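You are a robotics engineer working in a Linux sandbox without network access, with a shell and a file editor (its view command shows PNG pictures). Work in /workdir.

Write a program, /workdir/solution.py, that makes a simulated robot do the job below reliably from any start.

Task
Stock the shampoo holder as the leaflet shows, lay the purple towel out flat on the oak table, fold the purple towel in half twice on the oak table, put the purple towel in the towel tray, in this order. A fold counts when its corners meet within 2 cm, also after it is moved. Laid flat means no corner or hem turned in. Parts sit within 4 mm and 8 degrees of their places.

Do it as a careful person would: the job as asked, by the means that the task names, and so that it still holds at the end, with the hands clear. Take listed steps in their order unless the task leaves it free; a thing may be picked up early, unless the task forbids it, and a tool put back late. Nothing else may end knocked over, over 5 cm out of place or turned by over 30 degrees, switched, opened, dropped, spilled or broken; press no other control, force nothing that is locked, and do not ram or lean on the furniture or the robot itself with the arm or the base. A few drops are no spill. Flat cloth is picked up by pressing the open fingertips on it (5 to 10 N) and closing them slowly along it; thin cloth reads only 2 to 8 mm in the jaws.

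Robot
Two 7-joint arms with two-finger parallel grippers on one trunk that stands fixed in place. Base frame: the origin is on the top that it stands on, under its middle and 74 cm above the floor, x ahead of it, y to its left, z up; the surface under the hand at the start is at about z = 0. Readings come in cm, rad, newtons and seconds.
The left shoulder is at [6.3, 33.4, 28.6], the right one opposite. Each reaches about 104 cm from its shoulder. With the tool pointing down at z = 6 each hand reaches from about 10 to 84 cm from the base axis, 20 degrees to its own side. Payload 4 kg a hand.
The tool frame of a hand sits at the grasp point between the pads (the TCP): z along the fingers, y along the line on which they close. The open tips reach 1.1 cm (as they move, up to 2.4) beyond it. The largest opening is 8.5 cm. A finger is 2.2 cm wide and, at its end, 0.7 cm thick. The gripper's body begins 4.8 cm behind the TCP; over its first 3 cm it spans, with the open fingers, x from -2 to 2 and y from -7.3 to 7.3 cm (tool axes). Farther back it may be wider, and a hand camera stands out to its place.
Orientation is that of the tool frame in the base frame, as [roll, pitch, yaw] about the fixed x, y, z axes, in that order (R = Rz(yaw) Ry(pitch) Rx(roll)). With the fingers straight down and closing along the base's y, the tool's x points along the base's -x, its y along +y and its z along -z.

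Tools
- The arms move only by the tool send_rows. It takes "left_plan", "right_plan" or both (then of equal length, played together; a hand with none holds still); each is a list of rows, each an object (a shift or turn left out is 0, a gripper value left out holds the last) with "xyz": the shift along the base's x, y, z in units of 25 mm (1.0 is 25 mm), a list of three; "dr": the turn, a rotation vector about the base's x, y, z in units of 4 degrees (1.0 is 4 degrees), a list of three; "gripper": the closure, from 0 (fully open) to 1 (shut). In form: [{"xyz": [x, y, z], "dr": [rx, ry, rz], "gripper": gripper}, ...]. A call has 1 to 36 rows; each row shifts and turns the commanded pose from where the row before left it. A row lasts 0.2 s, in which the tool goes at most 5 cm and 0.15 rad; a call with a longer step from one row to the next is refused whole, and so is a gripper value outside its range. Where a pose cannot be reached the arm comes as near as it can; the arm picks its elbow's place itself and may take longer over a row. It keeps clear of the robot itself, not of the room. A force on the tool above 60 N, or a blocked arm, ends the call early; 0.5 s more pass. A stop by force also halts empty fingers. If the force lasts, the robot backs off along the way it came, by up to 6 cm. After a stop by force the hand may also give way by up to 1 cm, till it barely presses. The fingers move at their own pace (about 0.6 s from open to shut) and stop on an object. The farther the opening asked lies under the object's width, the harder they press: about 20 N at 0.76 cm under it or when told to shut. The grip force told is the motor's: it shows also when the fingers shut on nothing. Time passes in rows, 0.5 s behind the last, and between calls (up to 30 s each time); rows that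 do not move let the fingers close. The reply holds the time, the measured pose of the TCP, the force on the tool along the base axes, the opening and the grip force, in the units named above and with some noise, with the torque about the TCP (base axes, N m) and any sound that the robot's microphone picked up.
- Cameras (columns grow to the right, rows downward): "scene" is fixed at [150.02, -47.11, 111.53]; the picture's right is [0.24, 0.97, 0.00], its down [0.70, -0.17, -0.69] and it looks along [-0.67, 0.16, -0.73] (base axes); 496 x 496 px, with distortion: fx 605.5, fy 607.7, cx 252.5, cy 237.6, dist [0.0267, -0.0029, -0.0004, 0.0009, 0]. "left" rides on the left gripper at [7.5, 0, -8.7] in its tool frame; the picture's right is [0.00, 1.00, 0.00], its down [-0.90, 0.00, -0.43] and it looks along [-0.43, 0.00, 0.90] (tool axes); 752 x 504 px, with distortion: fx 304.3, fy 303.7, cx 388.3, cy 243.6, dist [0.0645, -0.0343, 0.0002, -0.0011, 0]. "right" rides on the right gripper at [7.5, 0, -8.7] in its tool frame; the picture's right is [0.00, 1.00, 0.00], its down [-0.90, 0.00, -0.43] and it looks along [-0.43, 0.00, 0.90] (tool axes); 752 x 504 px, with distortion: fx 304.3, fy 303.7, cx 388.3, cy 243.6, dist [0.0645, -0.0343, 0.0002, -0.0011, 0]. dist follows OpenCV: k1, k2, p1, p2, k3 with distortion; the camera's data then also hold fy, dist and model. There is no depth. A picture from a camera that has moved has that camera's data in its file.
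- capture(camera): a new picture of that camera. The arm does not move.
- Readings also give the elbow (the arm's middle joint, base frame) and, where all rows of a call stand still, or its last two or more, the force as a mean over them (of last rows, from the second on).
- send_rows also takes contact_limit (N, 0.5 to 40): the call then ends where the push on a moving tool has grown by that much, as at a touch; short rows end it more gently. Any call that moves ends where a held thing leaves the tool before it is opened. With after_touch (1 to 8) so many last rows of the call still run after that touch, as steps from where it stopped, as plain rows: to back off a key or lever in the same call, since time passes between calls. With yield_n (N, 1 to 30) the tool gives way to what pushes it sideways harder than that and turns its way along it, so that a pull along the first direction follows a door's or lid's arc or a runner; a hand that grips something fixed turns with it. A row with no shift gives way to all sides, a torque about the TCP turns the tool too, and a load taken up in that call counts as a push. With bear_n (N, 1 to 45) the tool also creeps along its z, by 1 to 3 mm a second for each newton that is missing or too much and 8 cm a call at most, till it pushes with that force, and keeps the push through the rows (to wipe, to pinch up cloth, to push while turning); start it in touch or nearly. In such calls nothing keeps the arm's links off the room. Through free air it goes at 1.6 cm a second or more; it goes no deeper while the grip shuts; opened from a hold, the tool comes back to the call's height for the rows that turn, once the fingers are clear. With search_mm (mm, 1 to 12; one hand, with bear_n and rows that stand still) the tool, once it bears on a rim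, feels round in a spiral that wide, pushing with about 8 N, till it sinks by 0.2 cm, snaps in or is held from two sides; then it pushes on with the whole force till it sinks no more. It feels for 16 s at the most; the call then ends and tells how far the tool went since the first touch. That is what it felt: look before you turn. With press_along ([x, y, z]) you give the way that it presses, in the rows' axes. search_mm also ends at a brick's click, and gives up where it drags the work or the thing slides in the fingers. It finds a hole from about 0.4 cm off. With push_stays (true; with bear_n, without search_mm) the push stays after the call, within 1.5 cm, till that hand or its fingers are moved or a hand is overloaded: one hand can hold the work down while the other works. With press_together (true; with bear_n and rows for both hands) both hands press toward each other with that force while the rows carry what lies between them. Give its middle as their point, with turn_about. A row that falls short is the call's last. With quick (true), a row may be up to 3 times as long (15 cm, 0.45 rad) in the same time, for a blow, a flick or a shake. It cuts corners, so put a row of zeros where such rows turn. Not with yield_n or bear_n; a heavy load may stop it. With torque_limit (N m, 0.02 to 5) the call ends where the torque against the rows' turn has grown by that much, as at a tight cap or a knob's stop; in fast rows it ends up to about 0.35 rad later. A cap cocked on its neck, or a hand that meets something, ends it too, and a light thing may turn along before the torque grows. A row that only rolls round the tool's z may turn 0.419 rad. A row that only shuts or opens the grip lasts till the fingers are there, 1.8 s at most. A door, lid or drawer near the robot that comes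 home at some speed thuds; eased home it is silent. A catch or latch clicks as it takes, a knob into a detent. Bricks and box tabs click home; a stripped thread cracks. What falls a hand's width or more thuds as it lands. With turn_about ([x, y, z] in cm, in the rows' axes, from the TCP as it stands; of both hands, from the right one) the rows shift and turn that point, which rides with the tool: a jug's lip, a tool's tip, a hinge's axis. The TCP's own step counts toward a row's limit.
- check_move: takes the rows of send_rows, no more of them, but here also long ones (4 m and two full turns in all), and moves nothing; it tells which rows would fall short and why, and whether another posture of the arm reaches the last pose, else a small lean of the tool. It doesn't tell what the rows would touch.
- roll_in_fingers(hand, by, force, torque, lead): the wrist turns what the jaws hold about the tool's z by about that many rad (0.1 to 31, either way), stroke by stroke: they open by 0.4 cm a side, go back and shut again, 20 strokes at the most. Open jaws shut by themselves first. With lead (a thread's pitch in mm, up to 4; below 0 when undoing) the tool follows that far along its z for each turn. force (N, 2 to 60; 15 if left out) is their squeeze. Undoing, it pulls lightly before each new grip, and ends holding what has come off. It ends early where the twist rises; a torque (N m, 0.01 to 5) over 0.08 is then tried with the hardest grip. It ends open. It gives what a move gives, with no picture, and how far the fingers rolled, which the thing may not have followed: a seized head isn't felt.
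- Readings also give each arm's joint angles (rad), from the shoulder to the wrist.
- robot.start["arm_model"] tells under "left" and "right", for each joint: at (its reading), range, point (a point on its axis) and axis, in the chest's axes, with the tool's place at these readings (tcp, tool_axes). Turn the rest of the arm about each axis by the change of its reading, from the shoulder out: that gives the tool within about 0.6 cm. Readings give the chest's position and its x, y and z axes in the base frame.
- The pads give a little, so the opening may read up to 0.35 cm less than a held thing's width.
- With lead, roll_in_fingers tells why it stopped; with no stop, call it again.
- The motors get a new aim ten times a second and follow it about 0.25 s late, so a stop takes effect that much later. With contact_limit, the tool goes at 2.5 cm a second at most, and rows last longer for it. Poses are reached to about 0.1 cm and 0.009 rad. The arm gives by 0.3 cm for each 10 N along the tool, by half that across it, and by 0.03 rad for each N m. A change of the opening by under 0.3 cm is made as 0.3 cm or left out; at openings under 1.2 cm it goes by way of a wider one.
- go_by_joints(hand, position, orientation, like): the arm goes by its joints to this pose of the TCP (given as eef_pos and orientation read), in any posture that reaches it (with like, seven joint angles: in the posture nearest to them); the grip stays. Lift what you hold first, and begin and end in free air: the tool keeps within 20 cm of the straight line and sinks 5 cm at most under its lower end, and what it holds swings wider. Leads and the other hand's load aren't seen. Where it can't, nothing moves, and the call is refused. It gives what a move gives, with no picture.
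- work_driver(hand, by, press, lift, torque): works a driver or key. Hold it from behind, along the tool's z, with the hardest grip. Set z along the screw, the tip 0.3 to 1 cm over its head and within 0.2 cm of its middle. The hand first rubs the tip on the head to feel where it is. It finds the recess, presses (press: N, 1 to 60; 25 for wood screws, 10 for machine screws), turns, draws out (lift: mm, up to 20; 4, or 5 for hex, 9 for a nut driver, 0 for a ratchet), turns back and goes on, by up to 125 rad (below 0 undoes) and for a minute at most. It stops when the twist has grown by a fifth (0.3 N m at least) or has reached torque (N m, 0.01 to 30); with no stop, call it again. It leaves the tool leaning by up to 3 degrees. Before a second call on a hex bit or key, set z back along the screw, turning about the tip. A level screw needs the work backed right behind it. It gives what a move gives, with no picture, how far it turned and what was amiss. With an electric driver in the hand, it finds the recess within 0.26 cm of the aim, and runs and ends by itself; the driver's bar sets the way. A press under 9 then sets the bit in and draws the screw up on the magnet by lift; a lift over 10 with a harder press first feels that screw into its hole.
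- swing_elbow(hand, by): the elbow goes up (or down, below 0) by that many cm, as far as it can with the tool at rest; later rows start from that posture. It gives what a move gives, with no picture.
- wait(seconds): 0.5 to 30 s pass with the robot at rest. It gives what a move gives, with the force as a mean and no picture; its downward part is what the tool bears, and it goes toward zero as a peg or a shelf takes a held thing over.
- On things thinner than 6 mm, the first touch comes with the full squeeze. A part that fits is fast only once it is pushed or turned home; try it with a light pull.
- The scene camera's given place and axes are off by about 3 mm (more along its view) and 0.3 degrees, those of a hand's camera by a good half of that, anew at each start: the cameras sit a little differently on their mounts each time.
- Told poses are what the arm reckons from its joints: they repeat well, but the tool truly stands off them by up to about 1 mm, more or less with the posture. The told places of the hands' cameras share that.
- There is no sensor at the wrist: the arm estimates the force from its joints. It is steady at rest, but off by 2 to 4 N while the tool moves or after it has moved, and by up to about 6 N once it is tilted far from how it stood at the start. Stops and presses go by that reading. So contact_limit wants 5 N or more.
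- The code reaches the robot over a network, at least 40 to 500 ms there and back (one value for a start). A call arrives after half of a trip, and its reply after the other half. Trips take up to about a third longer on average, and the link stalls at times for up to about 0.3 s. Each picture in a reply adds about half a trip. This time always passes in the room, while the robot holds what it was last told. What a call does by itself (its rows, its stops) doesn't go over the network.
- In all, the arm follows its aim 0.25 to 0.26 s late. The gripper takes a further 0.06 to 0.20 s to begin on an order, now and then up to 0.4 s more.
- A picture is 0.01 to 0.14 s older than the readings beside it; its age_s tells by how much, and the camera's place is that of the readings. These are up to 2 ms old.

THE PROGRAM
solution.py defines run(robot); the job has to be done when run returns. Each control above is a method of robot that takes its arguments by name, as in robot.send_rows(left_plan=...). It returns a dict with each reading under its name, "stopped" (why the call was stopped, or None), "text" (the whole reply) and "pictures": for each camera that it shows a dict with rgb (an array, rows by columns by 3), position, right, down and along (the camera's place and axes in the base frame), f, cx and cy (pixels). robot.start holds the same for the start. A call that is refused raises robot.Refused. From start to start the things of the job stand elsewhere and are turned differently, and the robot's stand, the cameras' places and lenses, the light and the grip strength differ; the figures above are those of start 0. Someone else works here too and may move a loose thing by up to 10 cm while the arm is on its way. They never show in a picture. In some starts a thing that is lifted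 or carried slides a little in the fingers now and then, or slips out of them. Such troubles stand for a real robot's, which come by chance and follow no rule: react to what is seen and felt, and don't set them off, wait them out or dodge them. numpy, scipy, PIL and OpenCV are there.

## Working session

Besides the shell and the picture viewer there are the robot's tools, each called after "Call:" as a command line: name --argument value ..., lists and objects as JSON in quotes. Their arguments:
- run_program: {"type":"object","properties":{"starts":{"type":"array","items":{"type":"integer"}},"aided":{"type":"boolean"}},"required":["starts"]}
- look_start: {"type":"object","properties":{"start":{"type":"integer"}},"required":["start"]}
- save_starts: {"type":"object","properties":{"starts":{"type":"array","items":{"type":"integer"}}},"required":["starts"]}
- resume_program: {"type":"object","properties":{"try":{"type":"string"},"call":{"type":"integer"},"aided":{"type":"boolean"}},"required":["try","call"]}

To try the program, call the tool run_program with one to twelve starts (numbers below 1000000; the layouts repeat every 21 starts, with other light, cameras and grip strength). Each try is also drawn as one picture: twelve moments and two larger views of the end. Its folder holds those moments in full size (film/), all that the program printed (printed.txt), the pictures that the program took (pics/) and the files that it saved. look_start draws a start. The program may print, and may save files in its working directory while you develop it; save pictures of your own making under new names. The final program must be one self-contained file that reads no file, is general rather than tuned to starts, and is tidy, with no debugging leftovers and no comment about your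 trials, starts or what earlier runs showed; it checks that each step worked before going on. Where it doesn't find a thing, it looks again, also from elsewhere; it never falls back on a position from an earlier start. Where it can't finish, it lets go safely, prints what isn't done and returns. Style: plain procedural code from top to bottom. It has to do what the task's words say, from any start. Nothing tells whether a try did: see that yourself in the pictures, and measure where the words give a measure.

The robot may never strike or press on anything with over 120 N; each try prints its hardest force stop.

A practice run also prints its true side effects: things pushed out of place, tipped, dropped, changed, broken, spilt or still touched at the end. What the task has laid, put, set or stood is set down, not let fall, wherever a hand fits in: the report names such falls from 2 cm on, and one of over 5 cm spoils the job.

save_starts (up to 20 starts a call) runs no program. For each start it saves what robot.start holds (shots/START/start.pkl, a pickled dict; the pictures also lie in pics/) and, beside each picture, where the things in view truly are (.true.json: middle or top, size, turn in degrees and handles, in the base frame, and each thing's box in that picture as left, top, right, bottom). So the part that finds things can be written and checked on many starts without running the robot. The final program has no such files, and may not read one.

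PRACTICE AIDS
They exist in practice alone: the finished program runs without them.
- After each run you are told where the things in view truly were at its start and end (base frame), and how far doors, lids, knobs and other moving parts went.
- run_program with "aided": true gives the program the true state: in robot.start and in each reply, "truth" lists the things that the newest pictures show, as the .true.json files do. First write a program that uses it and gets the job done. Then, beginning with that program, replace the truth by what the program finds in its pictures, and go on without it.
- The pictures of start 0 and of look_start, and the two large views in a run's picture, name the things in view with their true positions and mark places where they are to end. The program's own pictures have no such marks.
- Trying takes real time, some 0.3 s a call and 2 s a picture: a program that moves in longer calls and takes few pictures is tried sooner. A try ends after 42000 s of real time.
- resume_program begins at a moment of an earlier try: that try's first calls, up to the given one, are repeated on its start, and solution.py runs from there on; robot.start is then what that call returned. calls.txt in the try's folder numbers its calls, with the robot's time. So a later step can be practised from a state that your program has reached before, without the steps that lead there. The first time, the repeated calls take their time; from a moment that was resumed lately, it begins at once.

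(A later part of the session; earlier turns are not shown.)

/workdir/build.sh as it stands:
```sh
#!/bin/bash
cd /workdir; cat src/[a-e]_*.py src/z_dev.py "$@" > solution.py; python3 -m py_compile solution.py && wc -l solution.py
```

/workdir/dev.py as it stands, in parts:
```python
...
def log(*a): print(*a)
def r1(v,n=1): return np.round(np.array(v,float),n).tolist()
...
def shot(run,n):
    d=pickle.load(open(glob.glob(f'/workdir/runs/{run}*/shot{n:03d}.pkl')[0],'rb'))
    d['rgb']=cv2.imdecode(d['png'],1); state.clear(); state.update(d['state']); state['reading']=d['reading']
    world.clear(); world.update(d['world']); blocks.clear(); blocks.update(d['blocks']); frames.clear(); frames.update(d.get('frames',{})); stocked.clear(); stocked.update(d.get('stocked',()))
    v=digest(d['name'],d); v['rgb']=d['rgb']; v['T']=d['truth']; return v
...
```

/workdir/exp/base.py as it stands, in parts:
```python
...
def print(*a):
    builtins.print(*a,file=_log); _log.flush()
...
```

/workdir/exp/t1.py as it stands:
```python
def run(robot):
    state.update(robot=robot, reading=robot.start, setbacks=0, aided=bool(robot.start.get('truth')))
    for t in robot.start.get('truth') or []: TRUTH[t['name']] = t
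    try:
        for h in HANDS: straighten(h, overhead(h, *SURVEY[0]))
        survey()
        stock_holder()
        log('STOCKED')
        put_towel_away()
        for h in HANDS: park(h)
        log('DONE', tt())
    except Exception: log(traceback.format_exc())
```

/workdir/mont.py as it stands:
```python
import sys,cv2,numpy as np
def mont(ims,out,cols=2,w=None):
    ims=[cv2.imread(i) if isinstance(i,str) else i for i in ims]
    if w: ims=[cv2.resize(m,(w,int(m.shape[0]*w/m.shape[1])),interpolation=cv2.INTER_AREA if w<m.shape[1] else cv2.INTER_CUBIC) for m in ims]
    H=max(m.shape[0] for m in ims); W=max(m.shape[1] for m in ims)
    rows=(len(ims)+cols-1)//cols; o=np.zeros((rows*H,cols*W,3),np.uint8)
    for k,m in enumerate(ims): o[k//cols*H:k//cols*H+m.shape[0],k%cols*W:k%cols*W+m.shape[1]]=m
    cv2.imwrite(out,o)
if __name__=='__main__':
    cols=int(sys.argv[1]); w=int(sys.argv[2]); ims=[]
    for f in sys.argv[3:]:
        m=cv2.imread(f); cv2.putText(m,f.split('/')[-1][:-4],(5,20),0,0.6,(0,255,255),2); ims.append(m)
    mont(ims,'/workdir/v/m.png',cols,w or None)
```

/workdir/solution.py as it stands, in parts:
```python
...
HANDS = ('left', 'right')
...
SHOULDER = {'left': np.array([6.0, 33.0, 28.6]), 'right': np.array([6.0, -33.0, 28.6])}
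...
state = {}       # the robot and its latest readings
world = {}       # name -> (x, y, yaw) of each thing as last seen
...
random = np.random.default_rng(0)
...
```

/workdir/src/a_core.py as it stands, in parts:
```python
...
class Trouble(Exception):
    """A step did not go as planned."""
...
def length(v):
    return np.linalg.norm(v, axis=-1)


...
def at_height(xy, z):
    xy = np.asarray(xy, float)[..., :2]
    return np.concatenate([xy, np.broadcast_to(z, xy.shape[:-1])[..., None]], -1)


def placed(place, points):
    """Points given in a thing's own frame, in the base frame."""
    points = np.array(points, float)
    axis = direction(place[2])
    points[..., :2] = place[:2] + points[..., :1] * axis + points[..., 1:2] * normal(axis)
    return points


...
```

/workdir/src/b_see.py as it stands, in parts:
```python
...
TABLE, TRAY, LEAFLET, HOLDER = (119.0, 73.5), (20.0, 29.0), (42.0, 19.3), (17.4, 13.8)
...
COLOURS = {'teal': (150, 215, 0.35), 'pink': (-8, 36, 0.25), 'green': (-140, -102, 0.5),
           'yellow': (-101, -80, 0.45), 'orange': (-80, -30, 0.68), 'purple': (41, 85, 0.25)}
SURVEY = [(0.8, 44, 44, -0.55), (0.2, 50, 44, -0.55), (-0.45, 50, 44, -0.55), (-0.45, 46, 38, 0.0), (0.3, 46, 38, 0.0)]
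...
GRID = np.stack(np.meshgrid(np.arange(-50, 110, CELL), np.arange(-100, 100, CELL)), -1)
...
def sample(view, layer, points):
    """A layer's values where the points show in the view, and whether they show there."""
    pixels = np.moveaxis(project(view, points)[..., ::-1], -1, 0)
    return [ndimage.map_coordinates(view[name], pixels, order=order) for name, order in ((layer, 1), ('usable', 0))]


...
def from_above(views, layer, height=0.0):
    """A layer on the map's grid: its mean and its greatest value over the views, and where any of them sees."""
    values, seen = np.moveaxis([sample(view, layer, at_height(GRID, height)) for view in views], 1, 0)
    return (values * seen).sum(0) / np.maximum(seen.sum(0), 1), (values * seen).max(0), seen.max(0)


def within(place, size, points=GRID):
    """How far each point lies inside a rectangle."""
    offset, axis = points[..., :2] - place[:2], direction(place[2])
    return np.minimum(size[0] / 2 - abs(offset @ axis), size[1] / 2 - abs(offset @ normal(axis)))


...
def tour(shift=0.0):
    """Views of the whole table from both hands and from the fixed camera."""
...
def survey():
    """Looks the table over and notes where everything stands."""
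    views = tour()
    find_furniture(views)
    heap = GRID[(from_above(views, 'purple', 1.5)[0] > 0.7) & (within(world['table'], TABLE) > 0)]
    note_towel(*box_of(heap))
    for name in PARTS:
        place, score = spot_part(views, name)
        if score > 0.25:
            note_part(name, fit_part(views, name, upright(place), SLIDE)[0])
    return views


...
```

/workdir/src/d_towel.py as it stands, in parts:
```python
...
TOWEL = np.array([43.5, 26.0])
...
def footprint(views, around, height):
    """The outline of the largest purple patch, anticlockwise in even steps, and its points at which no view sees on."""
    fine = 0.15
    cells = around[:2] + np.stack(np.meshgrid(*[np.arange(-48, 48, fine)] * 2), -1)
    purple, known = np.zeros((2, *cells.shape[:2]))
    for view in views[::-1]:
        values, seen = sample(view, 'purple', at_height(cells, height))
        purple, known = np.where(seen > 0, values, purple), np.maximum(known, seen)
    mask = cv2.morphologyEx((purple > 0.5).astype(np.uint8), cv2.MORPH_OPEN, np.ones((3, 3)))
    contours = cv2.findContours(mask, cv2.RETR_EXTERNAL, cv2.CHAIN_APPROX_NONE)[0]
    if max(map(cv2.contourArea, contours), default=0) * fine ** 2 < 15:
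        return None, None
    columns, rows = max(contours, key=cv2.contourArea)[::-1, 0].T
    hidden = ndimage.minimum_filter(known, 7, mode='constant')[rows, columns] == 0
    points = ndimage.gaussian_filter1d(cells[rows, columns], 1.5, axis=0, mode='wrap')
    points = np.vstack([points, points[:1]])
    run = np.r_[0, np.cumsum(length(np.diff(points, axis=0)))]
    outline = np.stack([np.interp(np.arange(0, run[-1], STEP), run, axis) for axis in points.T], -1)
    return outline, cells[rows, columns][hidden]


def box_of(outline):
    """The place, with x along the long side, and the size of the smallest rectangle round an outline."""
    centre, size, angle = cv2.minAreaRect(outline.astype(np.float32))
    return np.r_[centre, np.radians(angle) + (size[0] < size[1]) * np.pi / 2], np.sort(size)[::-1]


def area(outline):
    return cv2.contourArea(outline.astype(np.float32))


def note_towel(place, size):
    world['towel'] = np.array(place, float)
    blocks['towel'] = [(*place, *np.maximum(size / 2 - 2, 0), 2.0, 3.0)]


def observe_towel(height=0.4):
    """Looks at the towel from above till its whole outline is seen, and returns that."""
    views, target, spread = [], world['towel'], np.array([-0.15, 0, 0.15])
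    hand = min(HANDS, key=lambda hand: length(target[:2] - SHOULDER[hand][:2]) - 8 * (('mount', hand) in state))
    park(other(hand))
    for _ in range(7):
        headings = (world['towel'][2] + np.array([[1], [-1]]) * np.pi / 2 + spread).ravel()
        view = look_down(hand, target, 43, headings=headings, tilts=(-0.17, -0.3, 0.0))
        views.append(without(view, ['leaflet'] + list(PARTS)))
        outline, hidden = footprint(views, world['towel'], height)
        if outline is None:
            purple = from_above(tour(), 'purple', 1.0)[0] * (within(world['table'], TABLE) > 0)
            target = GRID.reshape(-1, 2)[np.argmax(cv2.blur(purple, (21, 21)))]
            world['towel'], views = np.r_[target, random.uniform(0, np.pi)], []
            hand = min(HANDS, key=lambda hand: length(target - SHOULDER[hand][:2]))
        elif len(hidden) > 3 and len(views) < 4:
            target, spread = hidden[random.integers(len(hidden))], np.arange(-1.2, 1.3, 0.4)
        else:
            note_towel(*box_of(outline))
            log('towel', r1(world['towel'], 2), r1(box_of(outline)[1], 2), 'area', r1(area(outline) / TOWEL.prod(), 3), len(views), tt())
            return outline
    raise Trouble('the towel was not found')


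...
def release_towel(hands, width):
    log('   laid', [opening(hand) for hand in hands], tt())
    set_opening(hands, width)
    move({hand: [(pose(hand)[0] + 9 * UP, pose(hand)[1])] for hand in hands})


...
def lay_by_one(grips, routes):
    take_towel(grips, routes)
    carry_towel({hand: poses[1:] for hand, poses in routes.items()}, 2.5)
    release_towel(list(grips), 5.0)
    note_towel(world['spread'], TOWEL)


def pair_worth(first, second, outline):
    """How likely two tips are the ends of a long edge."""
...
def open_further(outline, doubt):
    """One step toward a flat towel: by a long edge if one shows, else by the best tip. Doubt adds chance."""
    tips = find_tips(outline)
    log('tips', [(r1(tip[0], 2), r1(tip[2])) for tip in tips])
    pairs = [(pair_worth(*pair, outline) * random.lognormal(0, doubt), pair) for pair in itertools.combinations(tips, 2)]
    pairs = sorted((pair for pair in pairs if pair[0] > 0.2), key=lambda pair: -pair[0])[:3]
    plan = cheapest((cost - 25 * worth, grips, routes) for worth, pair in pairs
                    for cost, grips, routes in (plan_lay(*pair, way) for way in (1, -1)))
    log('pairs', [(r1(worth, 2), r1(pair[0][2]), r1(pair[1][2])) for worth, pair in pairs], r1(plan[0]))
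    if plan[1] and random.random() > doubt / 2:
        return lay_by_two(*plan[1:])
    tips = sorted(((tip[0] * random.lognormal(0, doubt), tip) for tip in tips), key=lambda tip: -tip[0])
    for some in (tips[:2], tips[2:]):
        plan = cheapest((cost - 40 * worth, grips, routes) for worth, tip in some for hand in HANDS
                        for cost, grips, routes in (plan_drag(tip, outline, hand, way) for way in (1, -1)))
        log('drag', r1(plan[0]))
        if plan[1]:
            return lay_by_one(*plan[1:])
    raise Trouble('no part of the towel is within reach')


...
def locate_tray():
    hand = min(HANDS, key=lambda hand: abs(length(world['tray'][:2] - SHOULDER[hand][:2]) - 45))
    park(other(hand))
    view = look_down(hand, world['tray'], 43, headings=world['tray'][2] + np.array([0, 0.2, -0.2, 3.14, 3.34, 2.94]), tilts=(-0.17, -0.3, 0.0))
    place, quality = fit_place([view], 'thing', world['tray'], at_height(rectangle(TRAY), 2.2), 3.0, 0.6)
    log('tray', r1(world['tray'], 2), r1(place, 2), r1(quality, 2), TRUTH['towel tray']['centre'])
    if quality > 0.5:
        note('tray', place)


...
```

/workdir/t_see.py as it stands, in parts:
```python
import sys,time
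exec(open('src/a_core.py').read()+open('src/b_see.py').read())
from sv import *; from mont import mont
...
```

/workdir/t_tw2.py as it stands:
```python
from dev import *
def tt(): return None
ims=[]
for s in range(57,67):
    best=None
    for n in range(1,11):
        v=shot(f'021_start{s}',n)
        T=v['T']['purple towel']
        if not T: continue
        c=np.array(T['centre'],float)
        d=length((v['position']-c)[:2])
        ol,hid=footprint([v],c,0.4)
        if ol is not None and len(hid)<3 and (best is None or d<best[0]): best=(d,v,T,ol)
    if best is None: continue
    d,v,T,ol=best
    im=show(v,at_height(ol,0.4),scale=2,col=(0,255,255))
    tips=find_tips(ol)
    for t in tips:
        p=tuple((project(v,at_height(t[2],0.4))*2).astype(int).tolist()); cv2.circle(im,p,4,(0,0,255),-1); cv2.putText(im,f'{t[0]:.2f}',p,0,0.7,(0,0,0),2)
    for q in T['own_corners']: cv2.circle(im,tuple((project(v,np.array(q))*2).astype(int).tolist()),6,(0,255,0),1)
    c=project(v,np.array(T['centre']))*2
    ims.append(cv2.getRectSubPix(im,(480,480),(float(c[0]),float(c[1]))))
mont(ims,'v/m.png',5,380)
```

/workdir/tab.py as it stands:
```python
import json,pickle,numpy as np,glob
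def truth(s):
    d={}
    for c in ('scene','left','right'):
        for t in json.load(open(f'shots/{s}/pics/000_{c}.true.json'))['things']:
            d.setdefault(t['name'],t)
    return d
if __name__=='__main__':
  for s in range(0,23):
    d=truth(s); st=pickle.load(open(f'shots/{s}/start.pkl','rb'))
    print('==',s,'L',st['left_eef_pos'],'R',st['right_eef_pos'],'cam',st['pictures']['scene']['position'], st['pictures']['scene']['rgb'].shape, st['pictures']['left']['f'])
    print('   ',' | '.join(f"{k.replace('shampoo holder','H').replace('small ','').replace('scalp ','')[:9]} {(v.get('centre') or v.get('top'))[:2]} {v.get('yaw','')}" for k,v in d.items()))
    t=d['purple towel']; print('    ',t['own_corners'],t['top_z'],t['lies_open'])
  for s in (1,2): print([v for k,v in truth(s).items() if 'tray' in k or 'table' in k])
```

View /workdir/v/m.png

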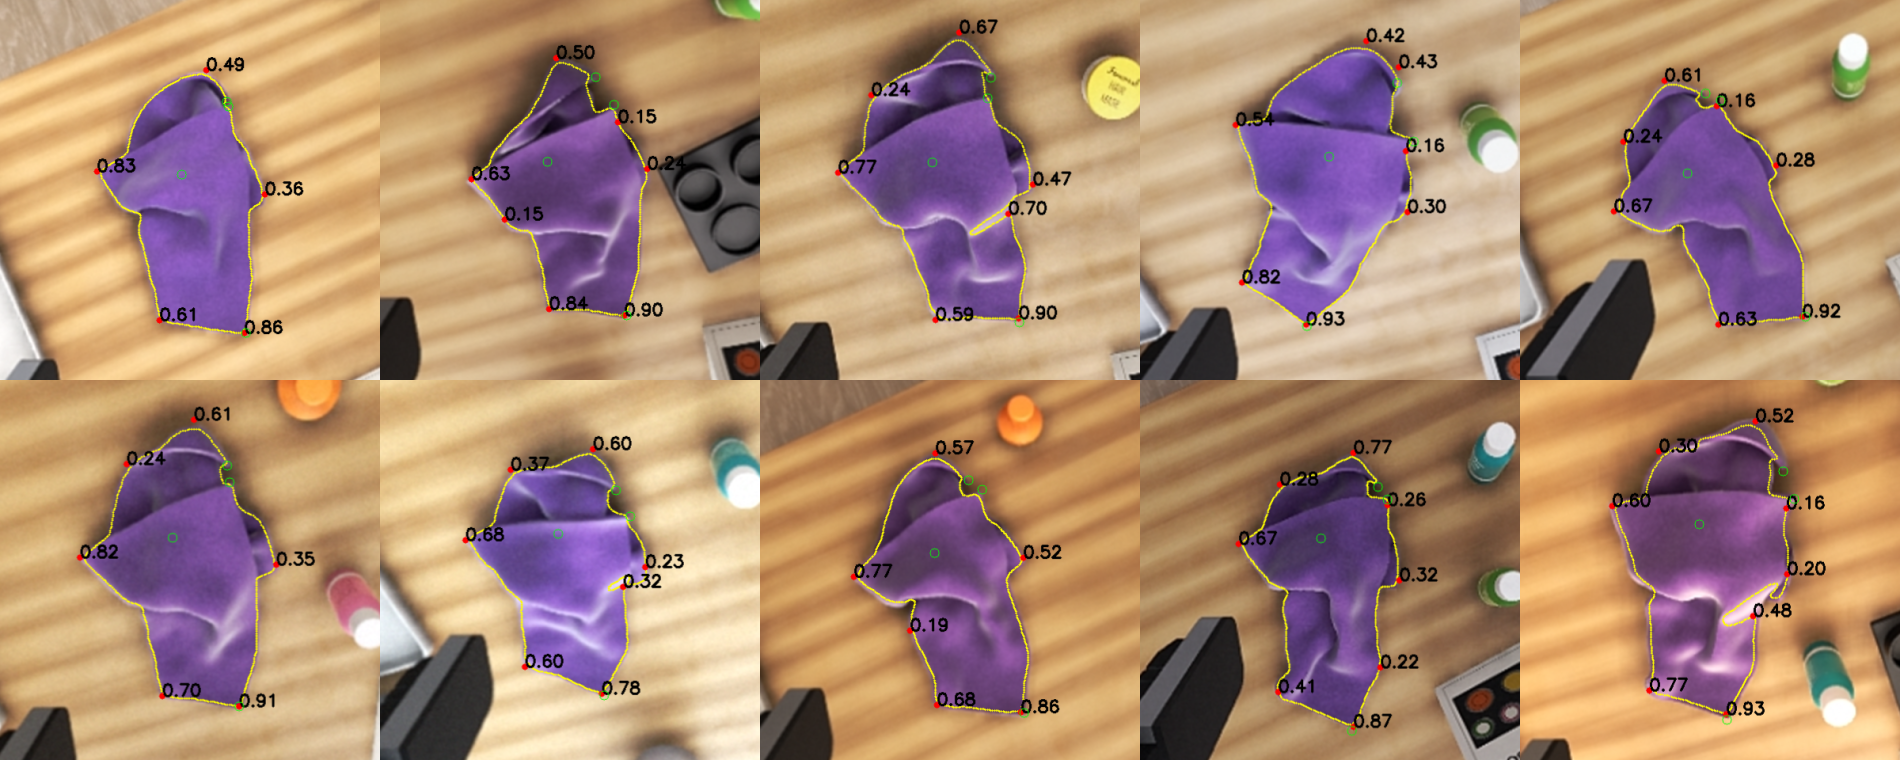

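```bash
cd /workdir && cat > t_tw3.py <<'E'
from dev import *
import glob
for r in sorted(glob.glob('runs/02[0-3]_start*')):
    run=r.split('/')[1]; out=[]
    for rng in (range(1,6),range(6,11)):
        tw=[];tr=[];ok=[]
        for n in rng:
            try: v=shot(run,n)
            except Exception: continue
            rgb=cv2.GaussianBlur(v['rgb'].astype(np.float32),(0,0),0.7)+6
            v['b']=np.log(rgb[...,2]/rgb[...,1]); v['r']=np.log(rgb[...,0]/rgb[...,1])
            T=v['T'].get('purple towel'); Y=v['T'].get('towel tray')
            if T:
                p=at_height(np.array(T['centre'][:2])+np.random.uniform(-3.5,3.5,(300,2)),3.)
                b,s=sample(v,'b',p); tw+=list(b[s>0])
            if Y:
                p=at_height(placed(np.array([*Y['centre'][:2],np.radians(Y['yaw'])]),np.random.uniform(-1,1,(300,2))*(9,13)),0.5)
                b,s=sample(v,'b',p); tr+=list(b[s>0])
            ok+=list(v['b'][(v['oak']>0.9)][::50])
        out.append(' '.join(f"{k} {r1(np.percentile(x,q),2) if len(x) else None}" for k,x,q in (('towel',tw,[2,50]),('tray',tr,[50,95]),('oak',ok,50))))
    print(run,' | '.join(out))
E
python3 t_tw3.py
```

```text
Traceback (most recent call last):
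  File "/workdir/t_tw3.py", line 17, in <module>
    p=at_height(placed(np.array([*Y['centre'][:2],np.radians(Y['yaw'])]),np.random.uniform(-1,1,(300,2))*(9,13)),0.5)
                                  ~^^^^^^^^^^
KeyError: 'centre'
```

```bash
cd /workdir && sed -i "s/\*Y\['centre'\]\[:2\]/*(Y.get('centre') or Y['top'])[:2]/" t_tw3.py && python3 t_tw3.py; python3 -c "
from tab import truth
print(truth(1)['towel tray'])"
```

```text
020_start53 towel [0.36, 0.67] tray [0.0, 0.01] oak -0.34 | towel [0.37, 0.59] tray [-0.01, -0.01] oak -0.36
020_start54 towel [0.27, 0.63] tray [-0.03, -0.02] oak -0.37 | towel [0.25, 0.61] tray [0.02, 0.02] oak -0.33
020_start55 towel [0.33, 0.67] tray [0.03, 0.03] oak -0.33 | towel [0.39, 0.64] tray [-0.0, -0.0] oak -0.35
020_start56 towel [0.48, 0.6] tray [-0.06, -0.05] oak -0.44 | towel [0.15, 0.56] tray [-0.05, -0.05] oak -0.39
021_start57 towel [0.42, 0.68] tray [0.01, 0.01] oak -0.36 | towel [0.34, 0.61] tray [-0.0, 0.0] oak -0.35
021_start58 towel [0.5, 0.61] tray [-0.02, -0.01] oak -0.38 | towel [0.27, 0.52] tray [-0.07, -0.07] oak -0.37
021_start59 towel [0.23, 0.65] tray [-0.01, -0.01] oak -0.36 | towel [0.29, 0.63] tray [-0.0, 0.0] oak -0.32
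021_start60 towel [0.45, 0.73] tray [0.03, 0.04] oak -0.27 | towel [0.23, 0.66] tray [-0.01, -0.0] oak -0.28
021_start61 towel [0.48, 0.7] tray [0.02, 0.03] oak -0.31 | towel [0.35, 0.63] tray [0.0, 0.0] oak -0.34
021_start62 towel [0.47, 0.63] tray [-0.02, -0.01] oak -0.39 | towel [0.28, 0.57] tray [-0.03, 0.0] oak -0.37
021_start63 towel [0.56, 0.7] tray [0.01, 0.02] oak -0.33 | towel [0.36, 0.7] tray [0.03, 0.04] oak -0.3
021_start64 towel [0.32, 0.57] tray [-0.03, -0.02] oak -0.41 | towel [0.23, 0.47] tray [-0.07, -0.06] oak -0.43
021_start65 towel [0.4, 0.65] tray [-0.01, -0.01] oak -0.36 | towel [0.34, 0.62] tray [0.01, 0.02] oak -0.34
021_start66 towel [0.1, 0.48] tray [-0.1, -0.09] oak -0.37 | towel [0.17, 0.5] tray [-0.06, -0.04] oak -0.26
022_start67 towel [0.44, 0.57] tray [-0.02, -0.01] oak -0.39 | towel [0.24, 0.5] tray [-0.07, -0.05] oak -0.41
022_start68 towel [0.44, 0.65] tray [-0.02, -0.02] oak -0.39 | towel [0.46, 0.62] tray [-0.01, -0.01] oak -0.36
022_start69 towel [0.29, 0.63] tray [0.02, 0.03] oak -0.26 | towel [0.39, 0.64] tray [0.04, 0.05] oak -0.27
022_start70 towel [0.31, 0.63] tray [-0.02, -0.01] oak -0.39 | towel [0.29, 0.57] tray [-0.04, -0.01] oak -0.37
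023_start68 towel [0.43, 0.65] tray [-0.02, -0.02] oak -0.39 | towel [0.44, 0.62] tray [-0.01, -0.01] oak -0.35
023_start69 towel [0.28, 0.63] tray [0.02, 0.03] oak -0.26 | towel [0.36, 0.64] tray [0.04, 0.05] oak -0.27
023_start70 towel [0.34, 0.63] tray [-0.02, -0.01] oak -0.39 | towel [0.27, 0.57] tray [-0.04, -0.01] oak -0.37
023_start71 towel [0.26, 0.59] tray [-0.02, -0.02] oak -0.39 | towel [0.25, 0.5] tray [-0.04, -0.03] oak -0.4
023_start72 towel [0.38, 0.6] tray [-0.01, 0.0] oak -0.35 | towel [0.4, 0.59] tray [-0.01, -0.01] oak -0.36
023_start73 towel [0.24, 0.59] tray [-0.03, -0.03] oak -0.42 | towel [0.3, 0.52] tray [-0.04, -0.03] oak -0.41
{'name': 'towel tray', 'top': [68.0, 45.5, 0.5], 'size': [19.0, 28.0], 'yaw': 90.0}
```

```bash
cd /workdir && python3 - <<'E'
s=open('src/b_see.py').read()
s=s.replace("'purple': (41, 85, 0.25)","'purple': (31, 90, 0.15)")
s=s.replace("""    heap = GRID[(from_above(views, 'purple', 1.5)[0] > 0.7) & (within(world['table'], TABLE) > 0)]
    note_towel(*box_of(heap))
""","""    spot_towel(views)
""")
open('src/b_see.py','w').write(s)
s=open('src/d_towel.py').read()
s=s.replace('''def observe_towel(height=0.4):''','''def spot_towel(views):
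    """Notes roughly where the towel lies, from views of the whole table."""
    patches, count = ndimage.label((from_above(views, 'purple', 1.5)[0] > 0.7) & (within(world['table'], TABLE) > 0))
    if count == 0:
        raise Trouble('the towel was not found')
    note_towel(*box_of(GRID[patches == 1 + np.argmax(np.bincount(patches.ravel())[1:])]))


def observe_towel(height=0.4):''')
old=s[s.index("            purple = from_above(tour()"):s.index("        elif len(hidden) > 3")]
s=s.replace(old,"""            spot_towel(tour())
            views, target = [], world['towel']
            hand = min(HANDS, key=lambda hand: length(target[:2] - SHOULDER[hand][:2]))
""")
s=s.replace("TRUTH['towel tray']['centre']","TRUTH['towel tray']['top']")
open('src/d_towel.py','w').write(s)
E
python3 t_tw2.py; ./build.sh exp/t1.py
```

```text
1664 solution.py
```

View /workdir/v/m.png

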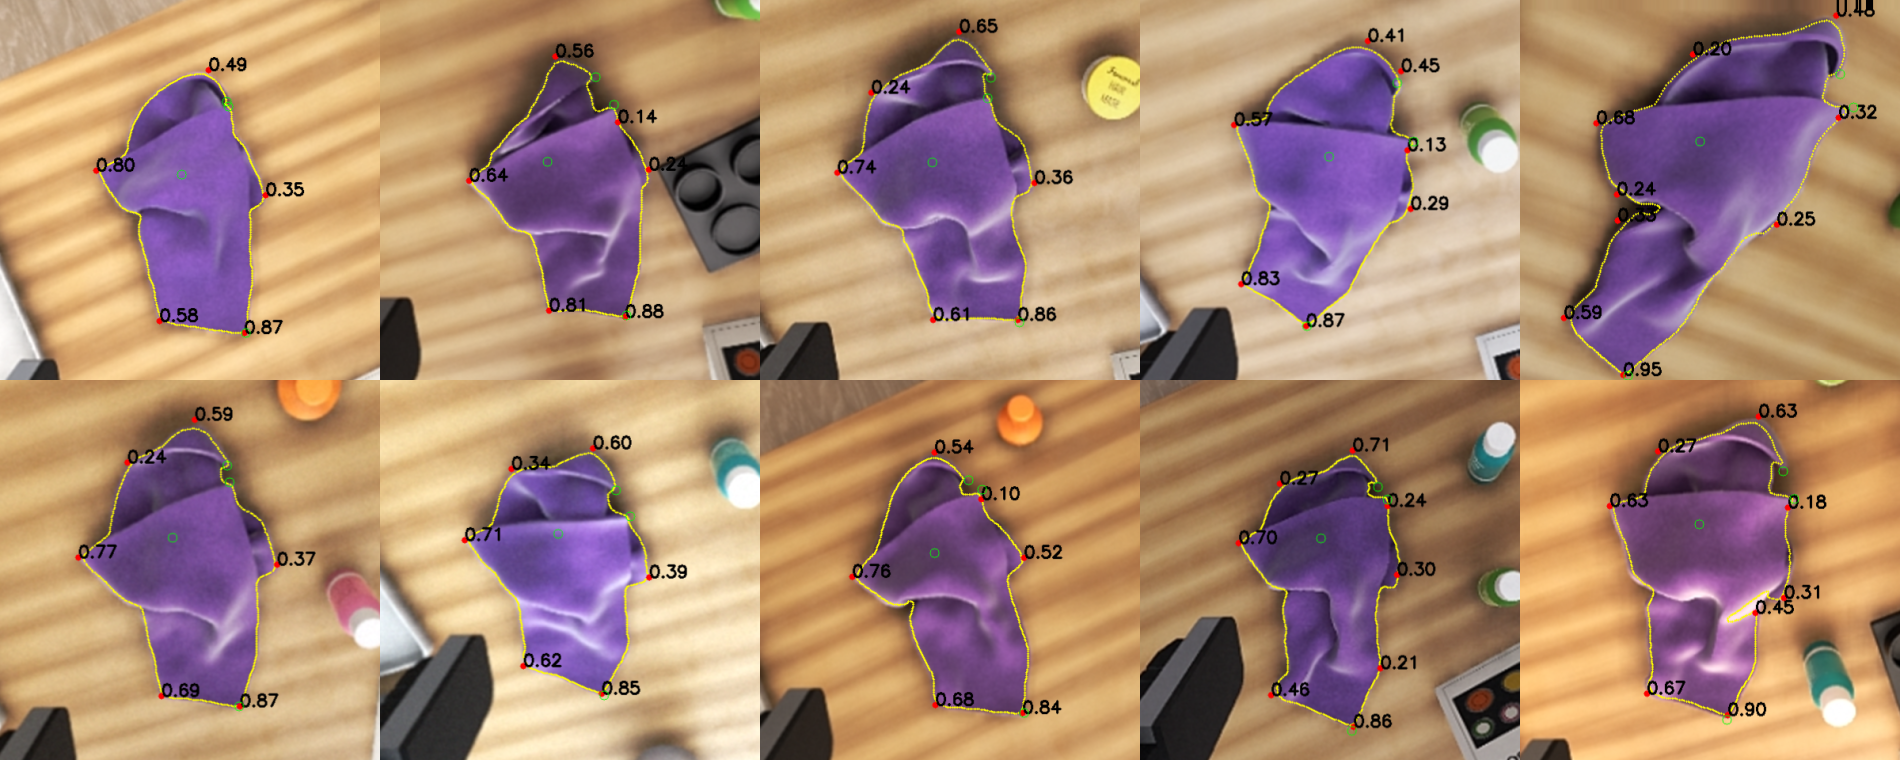

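```bash
cd /workdir && python3 - <<'E'
s=open('src/d_towel.py').read()
s=s.replace("""    contours = cv2.findContours(mask,""","""    mask = cv2.morphologyEx(mask, cv2.MORPH_CLOSE, cv2.getStructuringElement(cv2.MORPH_ELLIPSE, (9, 9)))
    contours = cv2.findContours(mask,""")
s=s.replace("""    pairs = [(pair_worth(*pair, outline) * random.lognormal(0, doubt), pair) for pair in itertools.combinations(tips, 2)]
""","""    fairly_open = area(outline) > (0.4 if state.pop('trailed', False) else 0.6) * TOWEL.prod()
    pairs = [(pair_worth(*pair, outline) * random.lognormal(0, doubt), pair) for pair in itertools.combinations(tips, 2) if fairly_open]
""")
s=s.replace("""    release_towel(list(grips), 5.0)
    note_towel(world['spread'], TOWEL)
""","""    release_towel(list(grips), 5.0)
    note_towel(world['spread'], TOWEL)
    state['trailed'] = True
""")
open('src/d_towel.py','w').write(s)
E
./build.sh exp/t1.py
```

```text
1667 solution.py
```

Call:
run_program --starts '[74,75,77,79]' --aided true

```text
start 74: the program ran to its end; ended at 664 s after 341 calls; force stops 0; side effects: none; picture: runs/024_start74/film.png
truly, at the start (base frame, cm): shampoo holder middle [59.5, -30.3, 1.5], turned -149.0 degrees; small shampoo bottle middle [66.3, -5.4, 5.8], turned -154.0 degrees; small rinse bottle middle [53.6, -2.2, 5.8], turned 33.0 degrees; scalp tonic bottle middle [77.1, -24.8, 5.8], turned -65.0 degrees; small mask tub middle [76.9, -13.8, 2.1], turned -24.0 degrees; scalp brush middle [78.8, -37.5, 2.4], turned 57.0 degrees; purple towel middle [60.2, 8.9, 2.1], its own corners [[63.6, 9.1, 0.3], [66.8, 1.3, 3.3], [64.2, 0.2, 4.4], [43.1, 13.9, 0.8]], 30% lying open; oak table top [49.8, 9.0, 0.0], turned 90.0 degrees; towel tray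 top [68.0, 45.5, 0.5], turned 90.0 degrees; shampoo holder leaflet middle [26.8, -11.4, 13.3], turned 93.0 degrees
truly, at the end (base frame, cm): shampoo holder middle [59.4, -30.3, 1.5], turned -149.0 degrees; small shampoo bottle middle [66.3, -30.3, 6.6], turned 175.0 degrees; small rinse bottle middle [61.3, -33.3, 6.6], turned 62.0 degrees; scalp tonic bottle middle [56.2, -36.4, 6.6], turned -5.0 degrees; small mask tub middle [61.2, -25.8, 2.9], turned -159.0 degrees; scalp brush middle [54.5, -29.9, 3.2], turned -4.0 degrees; purple towel middle [48.5, 17.3, 1.3], its own corners [[42.0, 28.6, 0.3], [41.6, 28.6, 1.2], [42.1, 28.7, 2.4], [53.6, 9.8, 3.3]], 28% lying open; oak table top [49.8, 9.0, 0.0], turned 90.0 degrees; towel tray top [68.0, 45.5, 0.5], turned 90.0 degrees; towel tray middle [68.0, 45.5, 1.1], turned 90.0 degrees

start 75: the program ran to its end; ended at 1051 s after 541 calls; force stops 0; side effects: none; picture: runs/024_start75/film.png
truly, at the start (base frame, cm): shampoo holder middle [49.7, -35.6, 1.5], turned -96.0 degrees; small shampoo bottle middle [50.4, -16.1, 5.8], turned -6.0 degrees; small rinse bottle middle [67.3, -37.8, 5.8], turned -93.0 degrees; scalp tonic bottle middle [86.1, -24.5, 5.8], turned 149.0 degrees; small mask tub middle [67.5, -27.4, 2.1], turned 160.0 degrees; scalp brush middle [62.9, -52.2, 2.4], turned -82.0 degrees; purple towel middle [61.7, -3.5, 2.1], its own corners [[64.2, -1.7, 0.3], [71.9, -8.1, 1.2], [70.1, -8.3, 4.8], [45.5, -8.7, 0.7]], 29% lying open; oak table top [49.7, -1.0, 0.0], turned 90.0 degrees; towel tray top [68.0, 35.5, 0.5], turned 90.0 degrees; shampoo holder leaflet middle [28.3, -25.3, 13.3], turned 96.0 degrees; towel tray middle [68.0, 35.5, 1.1], turned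 90.0 degrees
truly, at the end (base frame, cm): shampoo holder middle [49.7, -35.6, 1.5], turned -96.0 degrees; small shampoo bottle middle [53.8, -30.1, 6.6], turned -22.0 degrees; small rinse bottle middle [53.3, -35.9, 6.6], turned -47.0 degrees; scalp tonic bottle middle [52.6, -41.9, 6.6], turned -166.0 degrees; small mask tub middle [47.2, -31.4, 2.9], turned 70.0 degrees; scalp brush middle [46.4, -39.2, 3.2], turned -168.0 degrees; purple towel middle [34.3, 32.0, 1.1], its own corners [[26.1, 9.4, 0.9], [23.4, 28.3, 0.3], [38.1, 44.9, 0.3], [32.1, 48.4, 1.8]], 46% lying open; oak table top [49.7, -1.0, 0.0], turned 90.0 degrees; towel tray top [68.0, 35.5, 0.5], turned 90.0 degrees; shampoo holder leaflet middle [28.3, -25.3, 13.3], turned 96.0 degrees

start 77: the program ran to its end; ended at 45 s after 27 calls; force stops 0; side effects: none; picture: runs/024_start77/film.png
truly, at the start (base frame, cm): shampoo holder middle [49.3, -36.4, 1.5], turned -130.0 degrees; small shampoo bottle middle [46.3, -20.5, 5.8], turned -17.0 degrees; small rinse bottle middle [56.7, -19.2, 5.8], turned 105.0 degrees; scalp tonic bottle middle [69.3, -34.8, 5.8], turned 162.0 degrees; small mask tub middle [63.7, -25.8, 2.1], turned -153.0 degrees; scalp brush middle [76.0, -29.7, 2.4], turned 150.0 degrees; purple towel middle [30.8, -12.0, 2.2], its own corners [[32.0, -9.1, 0.3], [40.9, -9.1, 2.9], [40.0, -10.5, 4.4], [20.3, -26.2, 0.8]], 30% lying open; oak table top [28.8, -22.1, 0.0], turned 135.0 degrees; towel tray top [15.9, 16.6, 0.5], turned 135.0 degrees; shampoo holder leaflet middle [34.2, -57.1, 13.3], turned 124.0 degrees; towel tray middle [15.9, 16.6, 1.1], turned 135.0 degrees
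truly, at the end (base frame, cm): shampoo holder middle [49.3, -36.4, 1.5], turned -130.0 degrees; small shampoo bottle middle [46.3, -20.5, 5.8], turned -17.0 degrees; small rinse bottle middle [56.7, -19.2, 5.8], turned 105.0 degrees; scalp tonic bottle middle [69.3, -34.8, 5.8], turned 162.0 degrees; small mask tub middle [63.7, -25.8, 2.1], turned -153.0 degrees; scalp brush middle [76.0, -29.7, 2.4], turned 150.0 degrees; purple towel middle [30.8, -12.0, 2.2], its own corners [[32.0, -9.1, 0.3], [40.9, -9.1, 2.9], [40.0, -10.5, 4.4], [20.3, -26.2, 0.8]], 30% lying open; oak table top [28.8, -22.1, 0.0], turned 135.0 degrees; towel tray top [15.9, 16.6, 0.5], turned 135.0 degrees; shampoo holder leaflet middle [34.2, -57.1, 13.3], turned 124.0 degrees

start 79: the program ran to its end; ended at 1079 s after 498 calls; force stops 0; side effects: none; picture: runs/024_start79/film.png
truly, at the start (base frame, cm): shampoo holder middle [46.1, -33.5, 1.5], turned -36.0 degrees; small shampoo bottle middle [79.8, -48.6, 5.8], turned 54.0 degrees; small rinse bottle middle [63.6, -35.4, 5.8], turned 128.0 degrees; scalp tonic bottle middle [59.7, -20.9, 5.8], turned 178.0 degrees; small mask tub middle [73.2, -22.8, 2.1], turned -41.0 degrees; scalp brush middle [79.0, -38.9, 2.4], turned -123.0 degrees; purple towel middle [37.6, -15.7, 2.2], its own corners [[38.6, -12.7, 0.3], [48.3, -13.3, 1.7], [47.3, -15.5, 4.7], [25.8, -28.4, 0.8]], 28% lying open; oak table top [28.8, -22.1, 0.0], turned 135.0 degrees; shampoo holder leaflet middle [34.2, -59.4, 13.3], turned 129.0 degrees; towel tray middle [15.9, 16.6, 1.1], turned 135.0 degrees
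truly, at the end (base frame, cm): shampoo holder middle [46.1, -33.5, 1.5], turned -36.0 degrees; small shampoo bottle middle [43.4, -27.0, 6.6], turned 99.0 degrees; small rinse bottle middle [48.3, -30.6, 6.6], turned -127.0 degrees; scalp tonic bottle middle [53.1, -34.1, 6.6], turned -92.0 degrees; small mask tub middle [41.2, -33.5, 2.9], turned -131.0 degrees; scalp brush middle [47.6, -38.2, 3.2], turned -33.0 degrees; purple towel middle [35.7, -7.6, 1.0], its own corners [[25.3, 0.2, 0.3], [19.6, -24.7, 0.7], [40.4, -13.1, 0.3], [42.9, 8.0, 0.3]], 56% lying open; oak table top [28.8, -22.1, 0.0], turned 135.0 degrees; towel tray top [15.9, 16.6, 0.5], turned 135.0 degrees; towel tray middle [15.9, 16.6, 1.1], turned 135.0 degrees; shampoo holder leaflet middle [34.2, -59.4, 13.3], turned 129.0 degrees
```

```bash
cd /workdir; tail -12 runs/024_start77/log.txt | cut -c1-200; sed -n '/STOCKED/,$p' runs/024_start74/log.txt | grep -v "shot " | cut -c1-260 | head -90
```

```text
[45]    shot 11 scene call 27
[45] Traceback (most recent call last):
  File "solution.py", line 1661, in run
    survey()
    ~~~~~~^^
  File "solution.py", line 689, in survey
    find_furniture(views)
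    ~~~~~~~~~~~~~~^^^^^^^
  File "solution.py", line 643, in find_furniture
    raise Trouble('the tray, the leaflet or the holder was not found')
<run_path>.Trouble: the tray, the leaflet or the holder was not found

[332] STOCKED
[332] spread [0.0, 55.97, 7.57, 1.61]
[346]    elbow [-3.4, -8.6, 2.0] [-1.4, -4.6, 0.5] 1.8
[346] towel [58.15, 9.32, 3.0] [30.39, 17.61] area 0.316 1 T [[63.6, 9.1, 0.3], [66.8, 1.3, 3.3], [64.2, 0.2, 4.4], [43.1, 13.9, 0.8]] open 0.3 top 6.0 gaps 01:8.4 32:25.2 03:21.1 12:2.8 02:8.9 13:26.8
[346] sizes [[14.08, 5.69], [10.08, 5.56]] 0.668 tray -36.03
[346] STAGE -1
[346] tips [(0.54, [72.0, 0.9]), (0.2, [72.0, 9.9]), (0.75, [66.9, 17.2]), (0.56, [49.5, 19.6]), (0.89, [43.1, 13.7]), (0.27, [56.5, 1.1]), (0.3, [64.2, -0.3])]
[346] pairs [] inf
[346] drag -33.7
[351] pinch left [44.5, 14.9] [0.68, -0.74] tilt -0.0 shift -0.2 1.0
[357]    shut True 0.1 0.36 [-0.5, 0.4, 0.4]
[371]    laid [0.32] T [[53.3, 12.2, 0.3], [56.7, 28.7, 0.3], [51.9, -0.9, 0.3], [57.8, -15.2, 3.1]] open 0.57 top 3.2
[377] towel [55.63, 7.65, 1.49] [46.95, 18.79] area 0.581 1 T [[53.3, 12.2, 0.3], [56.7, 28.7, 0.3], [51.8, -0.7, 0.3], [57.8, -16.3, 0.6]] open 0.57 top 3.2
[377] sizes [[28.72, 37.31], [6.39, 10.13]] 0.744 tray -51.64
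[377] STAGE -1
[377] tips [(0.85, [57.9, -16.4]), (0.38, [62.9, -12.8]), (0.53, [59.1, 31.0]), (0.29, [51.7, 30.7]), (0.38, [47.4, 25.7]), (0.23, [45.9, 5.5])]
[377] pairs [(0.57, [57.9, -16.4], [47.4, 25.7]), (0.45, [62.9, -12.8], [59.1, 31.0])] -14.2
[384] pinch right [56.9, -14.9] [0.82, 0.57] tilt -0.0 shift -0.55 1.0
[391]    shut True 0.1 0.28 [-0.2, -0.8, -1.0]
[396] pinch left [47.9, 23.9] [0.97, 0.25] tilt -0.0 shift -0.2 1.0
[402]    shut True 0.1 0.44 [0.4, -0.7, 0.7]
[407]    hang [[0.5, 0.6, -0.4], [0.7, -0.2, -0.8]] T [[37.4, 23.5, 18.4], [40.3, 30.6, 19.0], [38.1, -7.2, 5.0], [41.3, -12.4, 30.7]] open 0.25 top 30.7 gaps 01:7.7 32:6.1 03:36.1 12:37.9 02:30.7 13:43.0
[409]    taut True 41.6 [[-1.5, -0.7, 1.0], [0.5, 0.2, -0.6]] T [[37.0, 24.1, 18.4], [39.0, 32.2, 18.6], [40.9, -7.1, 5.6], [41.4, -14.8, 30.6]] open 0.19 top 30.6 gaps 01:8.3 32:7.7 03:39.1 12:39.3 02:31.4 13:47.1
[415]    laid [0.44, 0.28] T [[55.2, 26.6, 1.3], [57.7, 34.2, 0.6], [44.2, -6.5, 0.3], [68.2, -13.3, 2.6]] open 0.67 top 3.2
[427] towel [62.9, 9.91, 1.29] [43.71, 26.28] area 0.692 1 T [[54.0, 25.7, 0.9], [56.0, 34.1, 0.6], [44.2, -6.5, 0.3], [68.9, -14.1, 2.0]] open 0.69 top 3.3
[427] sizes [[42.75, 16.74], [25.71, 1.55]] 0.681 tray -50.12
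[427] STAGE -1
[427] tips [(0.55, [69.8, -14.8]), (0.57, [66.9, 31.4]), (0.8, [56.2, 34.0]), (0.9, [44.5, -6.6])]
[427] pairs [(0.97, [56.2, 34.0], [44.5, -6.6]), (0.51, [66.9, 31.4], [44.5, -6.6])] -23.2
[435] pinch right [45.0, -4.8] [0.96, -0.27] tilt -0.0 shift -0.5 1.0
[442]    shut True 0.1 0.0 [-0.1, -1.0, -1.2]
[442] TROUBLE the towel is not in the fingers
[450] towel [62.78, 9.84, 1.28] [43.87, 26.15] area 0.686 1 T [[54.0, 25.7, 0.9], [56.0, 34.1, 0.6], [44.3, -6.3, 0.3], [68.7, -14.2, 2.0]] open 0.69 top 3.3
[450] sizes [[42.55, 16.55], [25.49, 1.7]] 0.676 tray -50.33
[450] STAGE -1
[450] tips [(0.57, [66.8, 31.3]), (0.83, [56.4, 34.1]), (0.85, [44.6, -6.3]), (0.53, [69.3, -14.9])]
[450] pairs [(0.96, [56.4, 34.1], [44.6, -6.3]), (0.49, [66.8, 31.3], [44.6, -6.3])] -22.8
[457] pinch right [45.0, -4.5] [0.97, -0.24] tilt -0.0 shift -0.55 1.0
[465]    > 240 stopped in row 10 (right hand): the held thing left the tool; the commanded pose is now the measured one
[465]    shut False 0.1 0.0 [-0.5, -1.7, -1.5]
[465] TROUBLE the towel is not in the fingers
[473] towel [62.66, 9.87, 1.3] [44.02, 25.86] area 0.684 1 T [[54.0, 25.7, 0.9], [56.0, 34.1, 0.6], [44.5, -6.3, 0.3], [68.7, -14.2, 2.0]] open 0.69 top 3.3
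[473] sizes [[42.63, 16.42], [25.14, 1.41]] 0.68 tray -50.25
[473] STAGE -1
[473] tips [(0.56, [66.8, 31.4]), (0.82, [56.3, 34.1]), (0.82, [44.8, -6.4]), (0.56, [69.3, -14.8])]
[473] pairs [(0.93, [56.3, 34.1], [44.8, -6.4]), (0.46, [66.8, 31.4], [44.8, -6.4])] -22.1
[480] pinch right [45.3, -4.7] [0.95, -0.32] tilt -0.0 shift -0.5 1.0
[488]    shut True 0.1 0.0 [-0.8, -0.1, -0.3]
[488] TROUBLE the towel is not in the fingers
[496] towel [62.67, 9.79, 1.29] [44.0, 25.96] area 0.685 1 T [[54.0, 25.7, 0.9], [56.0, 34.1, 0.6], [44.3, -6.3, 0.3], [68.6, -14.2, 2.1]] open 0.69 top 3.3
[496] sizes [[42.63, 16.34], [25.28, 1.57]] 0.678 tray -50.37
[496] STAGE -1
[496] tips [(0.53, [66.7, 31.3]), (0.78, [56.3, 34.1]), (0.8, [44.6, -6.6]), (0.51, [69.2, -15.0])]
[496] pairs [(0.88, [56.3, 34.1], [44.6, -6.6]), (0.43, [66.7, 31.3], [44.6, -6.6])] -20.9
[503] pinch right [45.1, -4.8] [0.97, -0.25] tilt -0.0 shift -0.55 1.0
[510]    shut True 0.1 0.32 [-0.2, -0.2, -1.0]
[513] pinch left [55.8, 32.3] [0.97, -0.25] tilt -0.0 shift -0.2 1.0
[520]    shut True 0.1 0.28 [-1.8, 1.1, 1.2]
[525]    hang [[-0.2, 1.0, 0.8], [-0.9, -0.4, -0.1]] T [[40.7, 28.7, 3.8], [39.7, 26.5, 29.7], [40.0, -13.4, 27.9], [41.3, -14.5, 4.2]] open 0.18 top 29.7 gaps 01:2.4 32:1.7 03:43.2 12:39.9 02:42.1 13:41.0
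[528]    taut True 41.3 [[-1.0, -3.2, 0.6], [0.7, 2.5, -2.4]] T [[40.2, 27.4, 3.5], [39.5, 28.8, 29.7], [40.5, -15.3, 27.2], [41.1, -15.7, 4.3]] open 0.1 top 29.7 gaps 01:1.6 32:0.7 03:43.1 12:44.1 02:42.7 13:44.5
[534]    laid [0.28, 0.32] T [[42.8, 27.3, 0.3], [66.4, 29.4, 1.6], [66.6, -14.2, 0.7], [44.6, -15.6, 0.3]] open 0.86 top 2.8
[546] towel [57.12, 6.75, 1.61] [43.84, 26.27] area 0.925 1 T [[42.8, 27.3, 0.3], [67.9, 29.0, 0.8], [70.7, -13.9, 1.2], [44.6, -15.6, 0.3]] open 0.92 top 2.8
[546] sizes [[43.71, 20.91], [26.11, 24.63]] 0.908 tray -51.23
[546] STAGE -1
[546] tips [(0.8, [71.2, -14.2]), (0.89, [68.0, 28.9]), (0.64, [42.9, 28.2]), (0.74, [44.8, -15.6])]
[546] pairs [(1.3, [71.2, -14.2], [68.0, 28.9]), (0.64, [42.9, 28.2], [44.8, -15.6])] -32.3
[553] pinch right [71.1, -12.2] [-1.0, -0.08] tilt -0.0 shift 0.4 1.0
[560]    shut True 0.1 0.32 [0.0, -1.5, 0.0]
[564] pinch left [68.0, 27.1] [-1.0, -0.0] tilt -0.0 shift 0.0 1.0
[570]    shut True 0.1 0.28 [-0.7, 0.9, -0.7]
[576]    hang [[0.6, 0.4, 0.7], [0.3, -2.3, -0.9]] T [[39.9, 28.6, 4.1], [39.8, 27.2, 30.3], [41.3, -13.2, 30.4], [41.0, -14.7, 4.2]] open 0.17 top 30.5 gaps 01:1.4 32:1.5 03:43.3 12:40.4 02:41.8 13:41.9
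[579]    > 296 stopped in row 8 (right hand): the force on the tool changed by as much as was asked; the commanded pose now lies on the row's line, as far along as the tool got
[579]    taut False 40.7 [[-0.6, -1.4, 0.8], [-0.2, 2.4, -0.7]] T [[40.0, 28.4, 3.9], [39.6, 29.2, 30.3], [41.3, -15.0, 30.6], [40.8, -14.8, 4.1]] open 0.06 top 30.6 gaps 01:0.9 32:0.5 03:43.2 12:44.2 02:43.4 13:44.0
[585]    laid [0.28, 0.32] T [[41.4, 28.8, 0.3], [66.4, 29.9, 2.2], [68.2, -13.6, 2.4], [43.1, -14.8, 0.3]] open 0.99 top 2.4
[596] towel [55.32, 7.64, 1.62] [43.66, 27.19] area 1.005 1 T [[41.4, 28.8, 0.3], [67.8, 29.9, 0.9], [69.5, -13.4, 0.9], [43.1, -14.8, 0.3]] open 1.0 top 0.9
[596] sizes [[43.47, 43.24], [26.44, 26.43]] 0.958 tray -50.22
[596] flat? [[43.46, 26.42], [43.65, 26.35]] 0.04 [0.92, 0.88, 0.85, 0.8]
[596] STAGE 0
[596] flat? [[43.46, 26.42], [43.65, 26.35]] 0.04 [0.92, 0.88, 0.85, 0.8]
[596] plan 0.0 ['right', 'left']
[602]    elbow [-2.2, 8.8, 1.9] [-1.0, 4.7, 0.5] 1.6
[604] pinch right [69.8, -11.7] [-1.0, -0.04] tilt -0.0 shift 0.3 1.0
[610]    shut True 0.1 0.32 [0.0, -0.3, -1.6]
[614] pinch left [68.0, 28.1] [-1.0, -0.04] tilt -0.0 shift 0.05 1.0
[621]    shut True 0.1 0.32 [-0.6, 0.3, -0.4]
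[625]    laid [0.32, 0.36] T [[41.6, 28.8, 0.3], [43.0, 28.8, 2.4], [45.0, -14.4, 2.3], [43.3, -14.6, 0.3]] open 0.52 top 2.5 gaps 01:1.4 32:1.7 03:43.4 12:43.2 02:43.3 13:43.4
[637] towel [49.17, 7.29, 1.61] [43.84, 13.72] area 0.497 1 T [[42.3, 28.9, 0.3], [41.9, 28.8, 1.5], [43.9, -14.6, 0.9], [43.6, -14.6, 0.3]] open 0.51 top 1.9 gaps 01:0.4 32:0.3 03:43.5 12:43.4 02:43.5 13:43.4
[637] sizes [[43.5, 43.74], [12.88, 12.92]] 0.935 tray -50.29
[637] STAGE 1
[637] plan 0.4 ['left']
```

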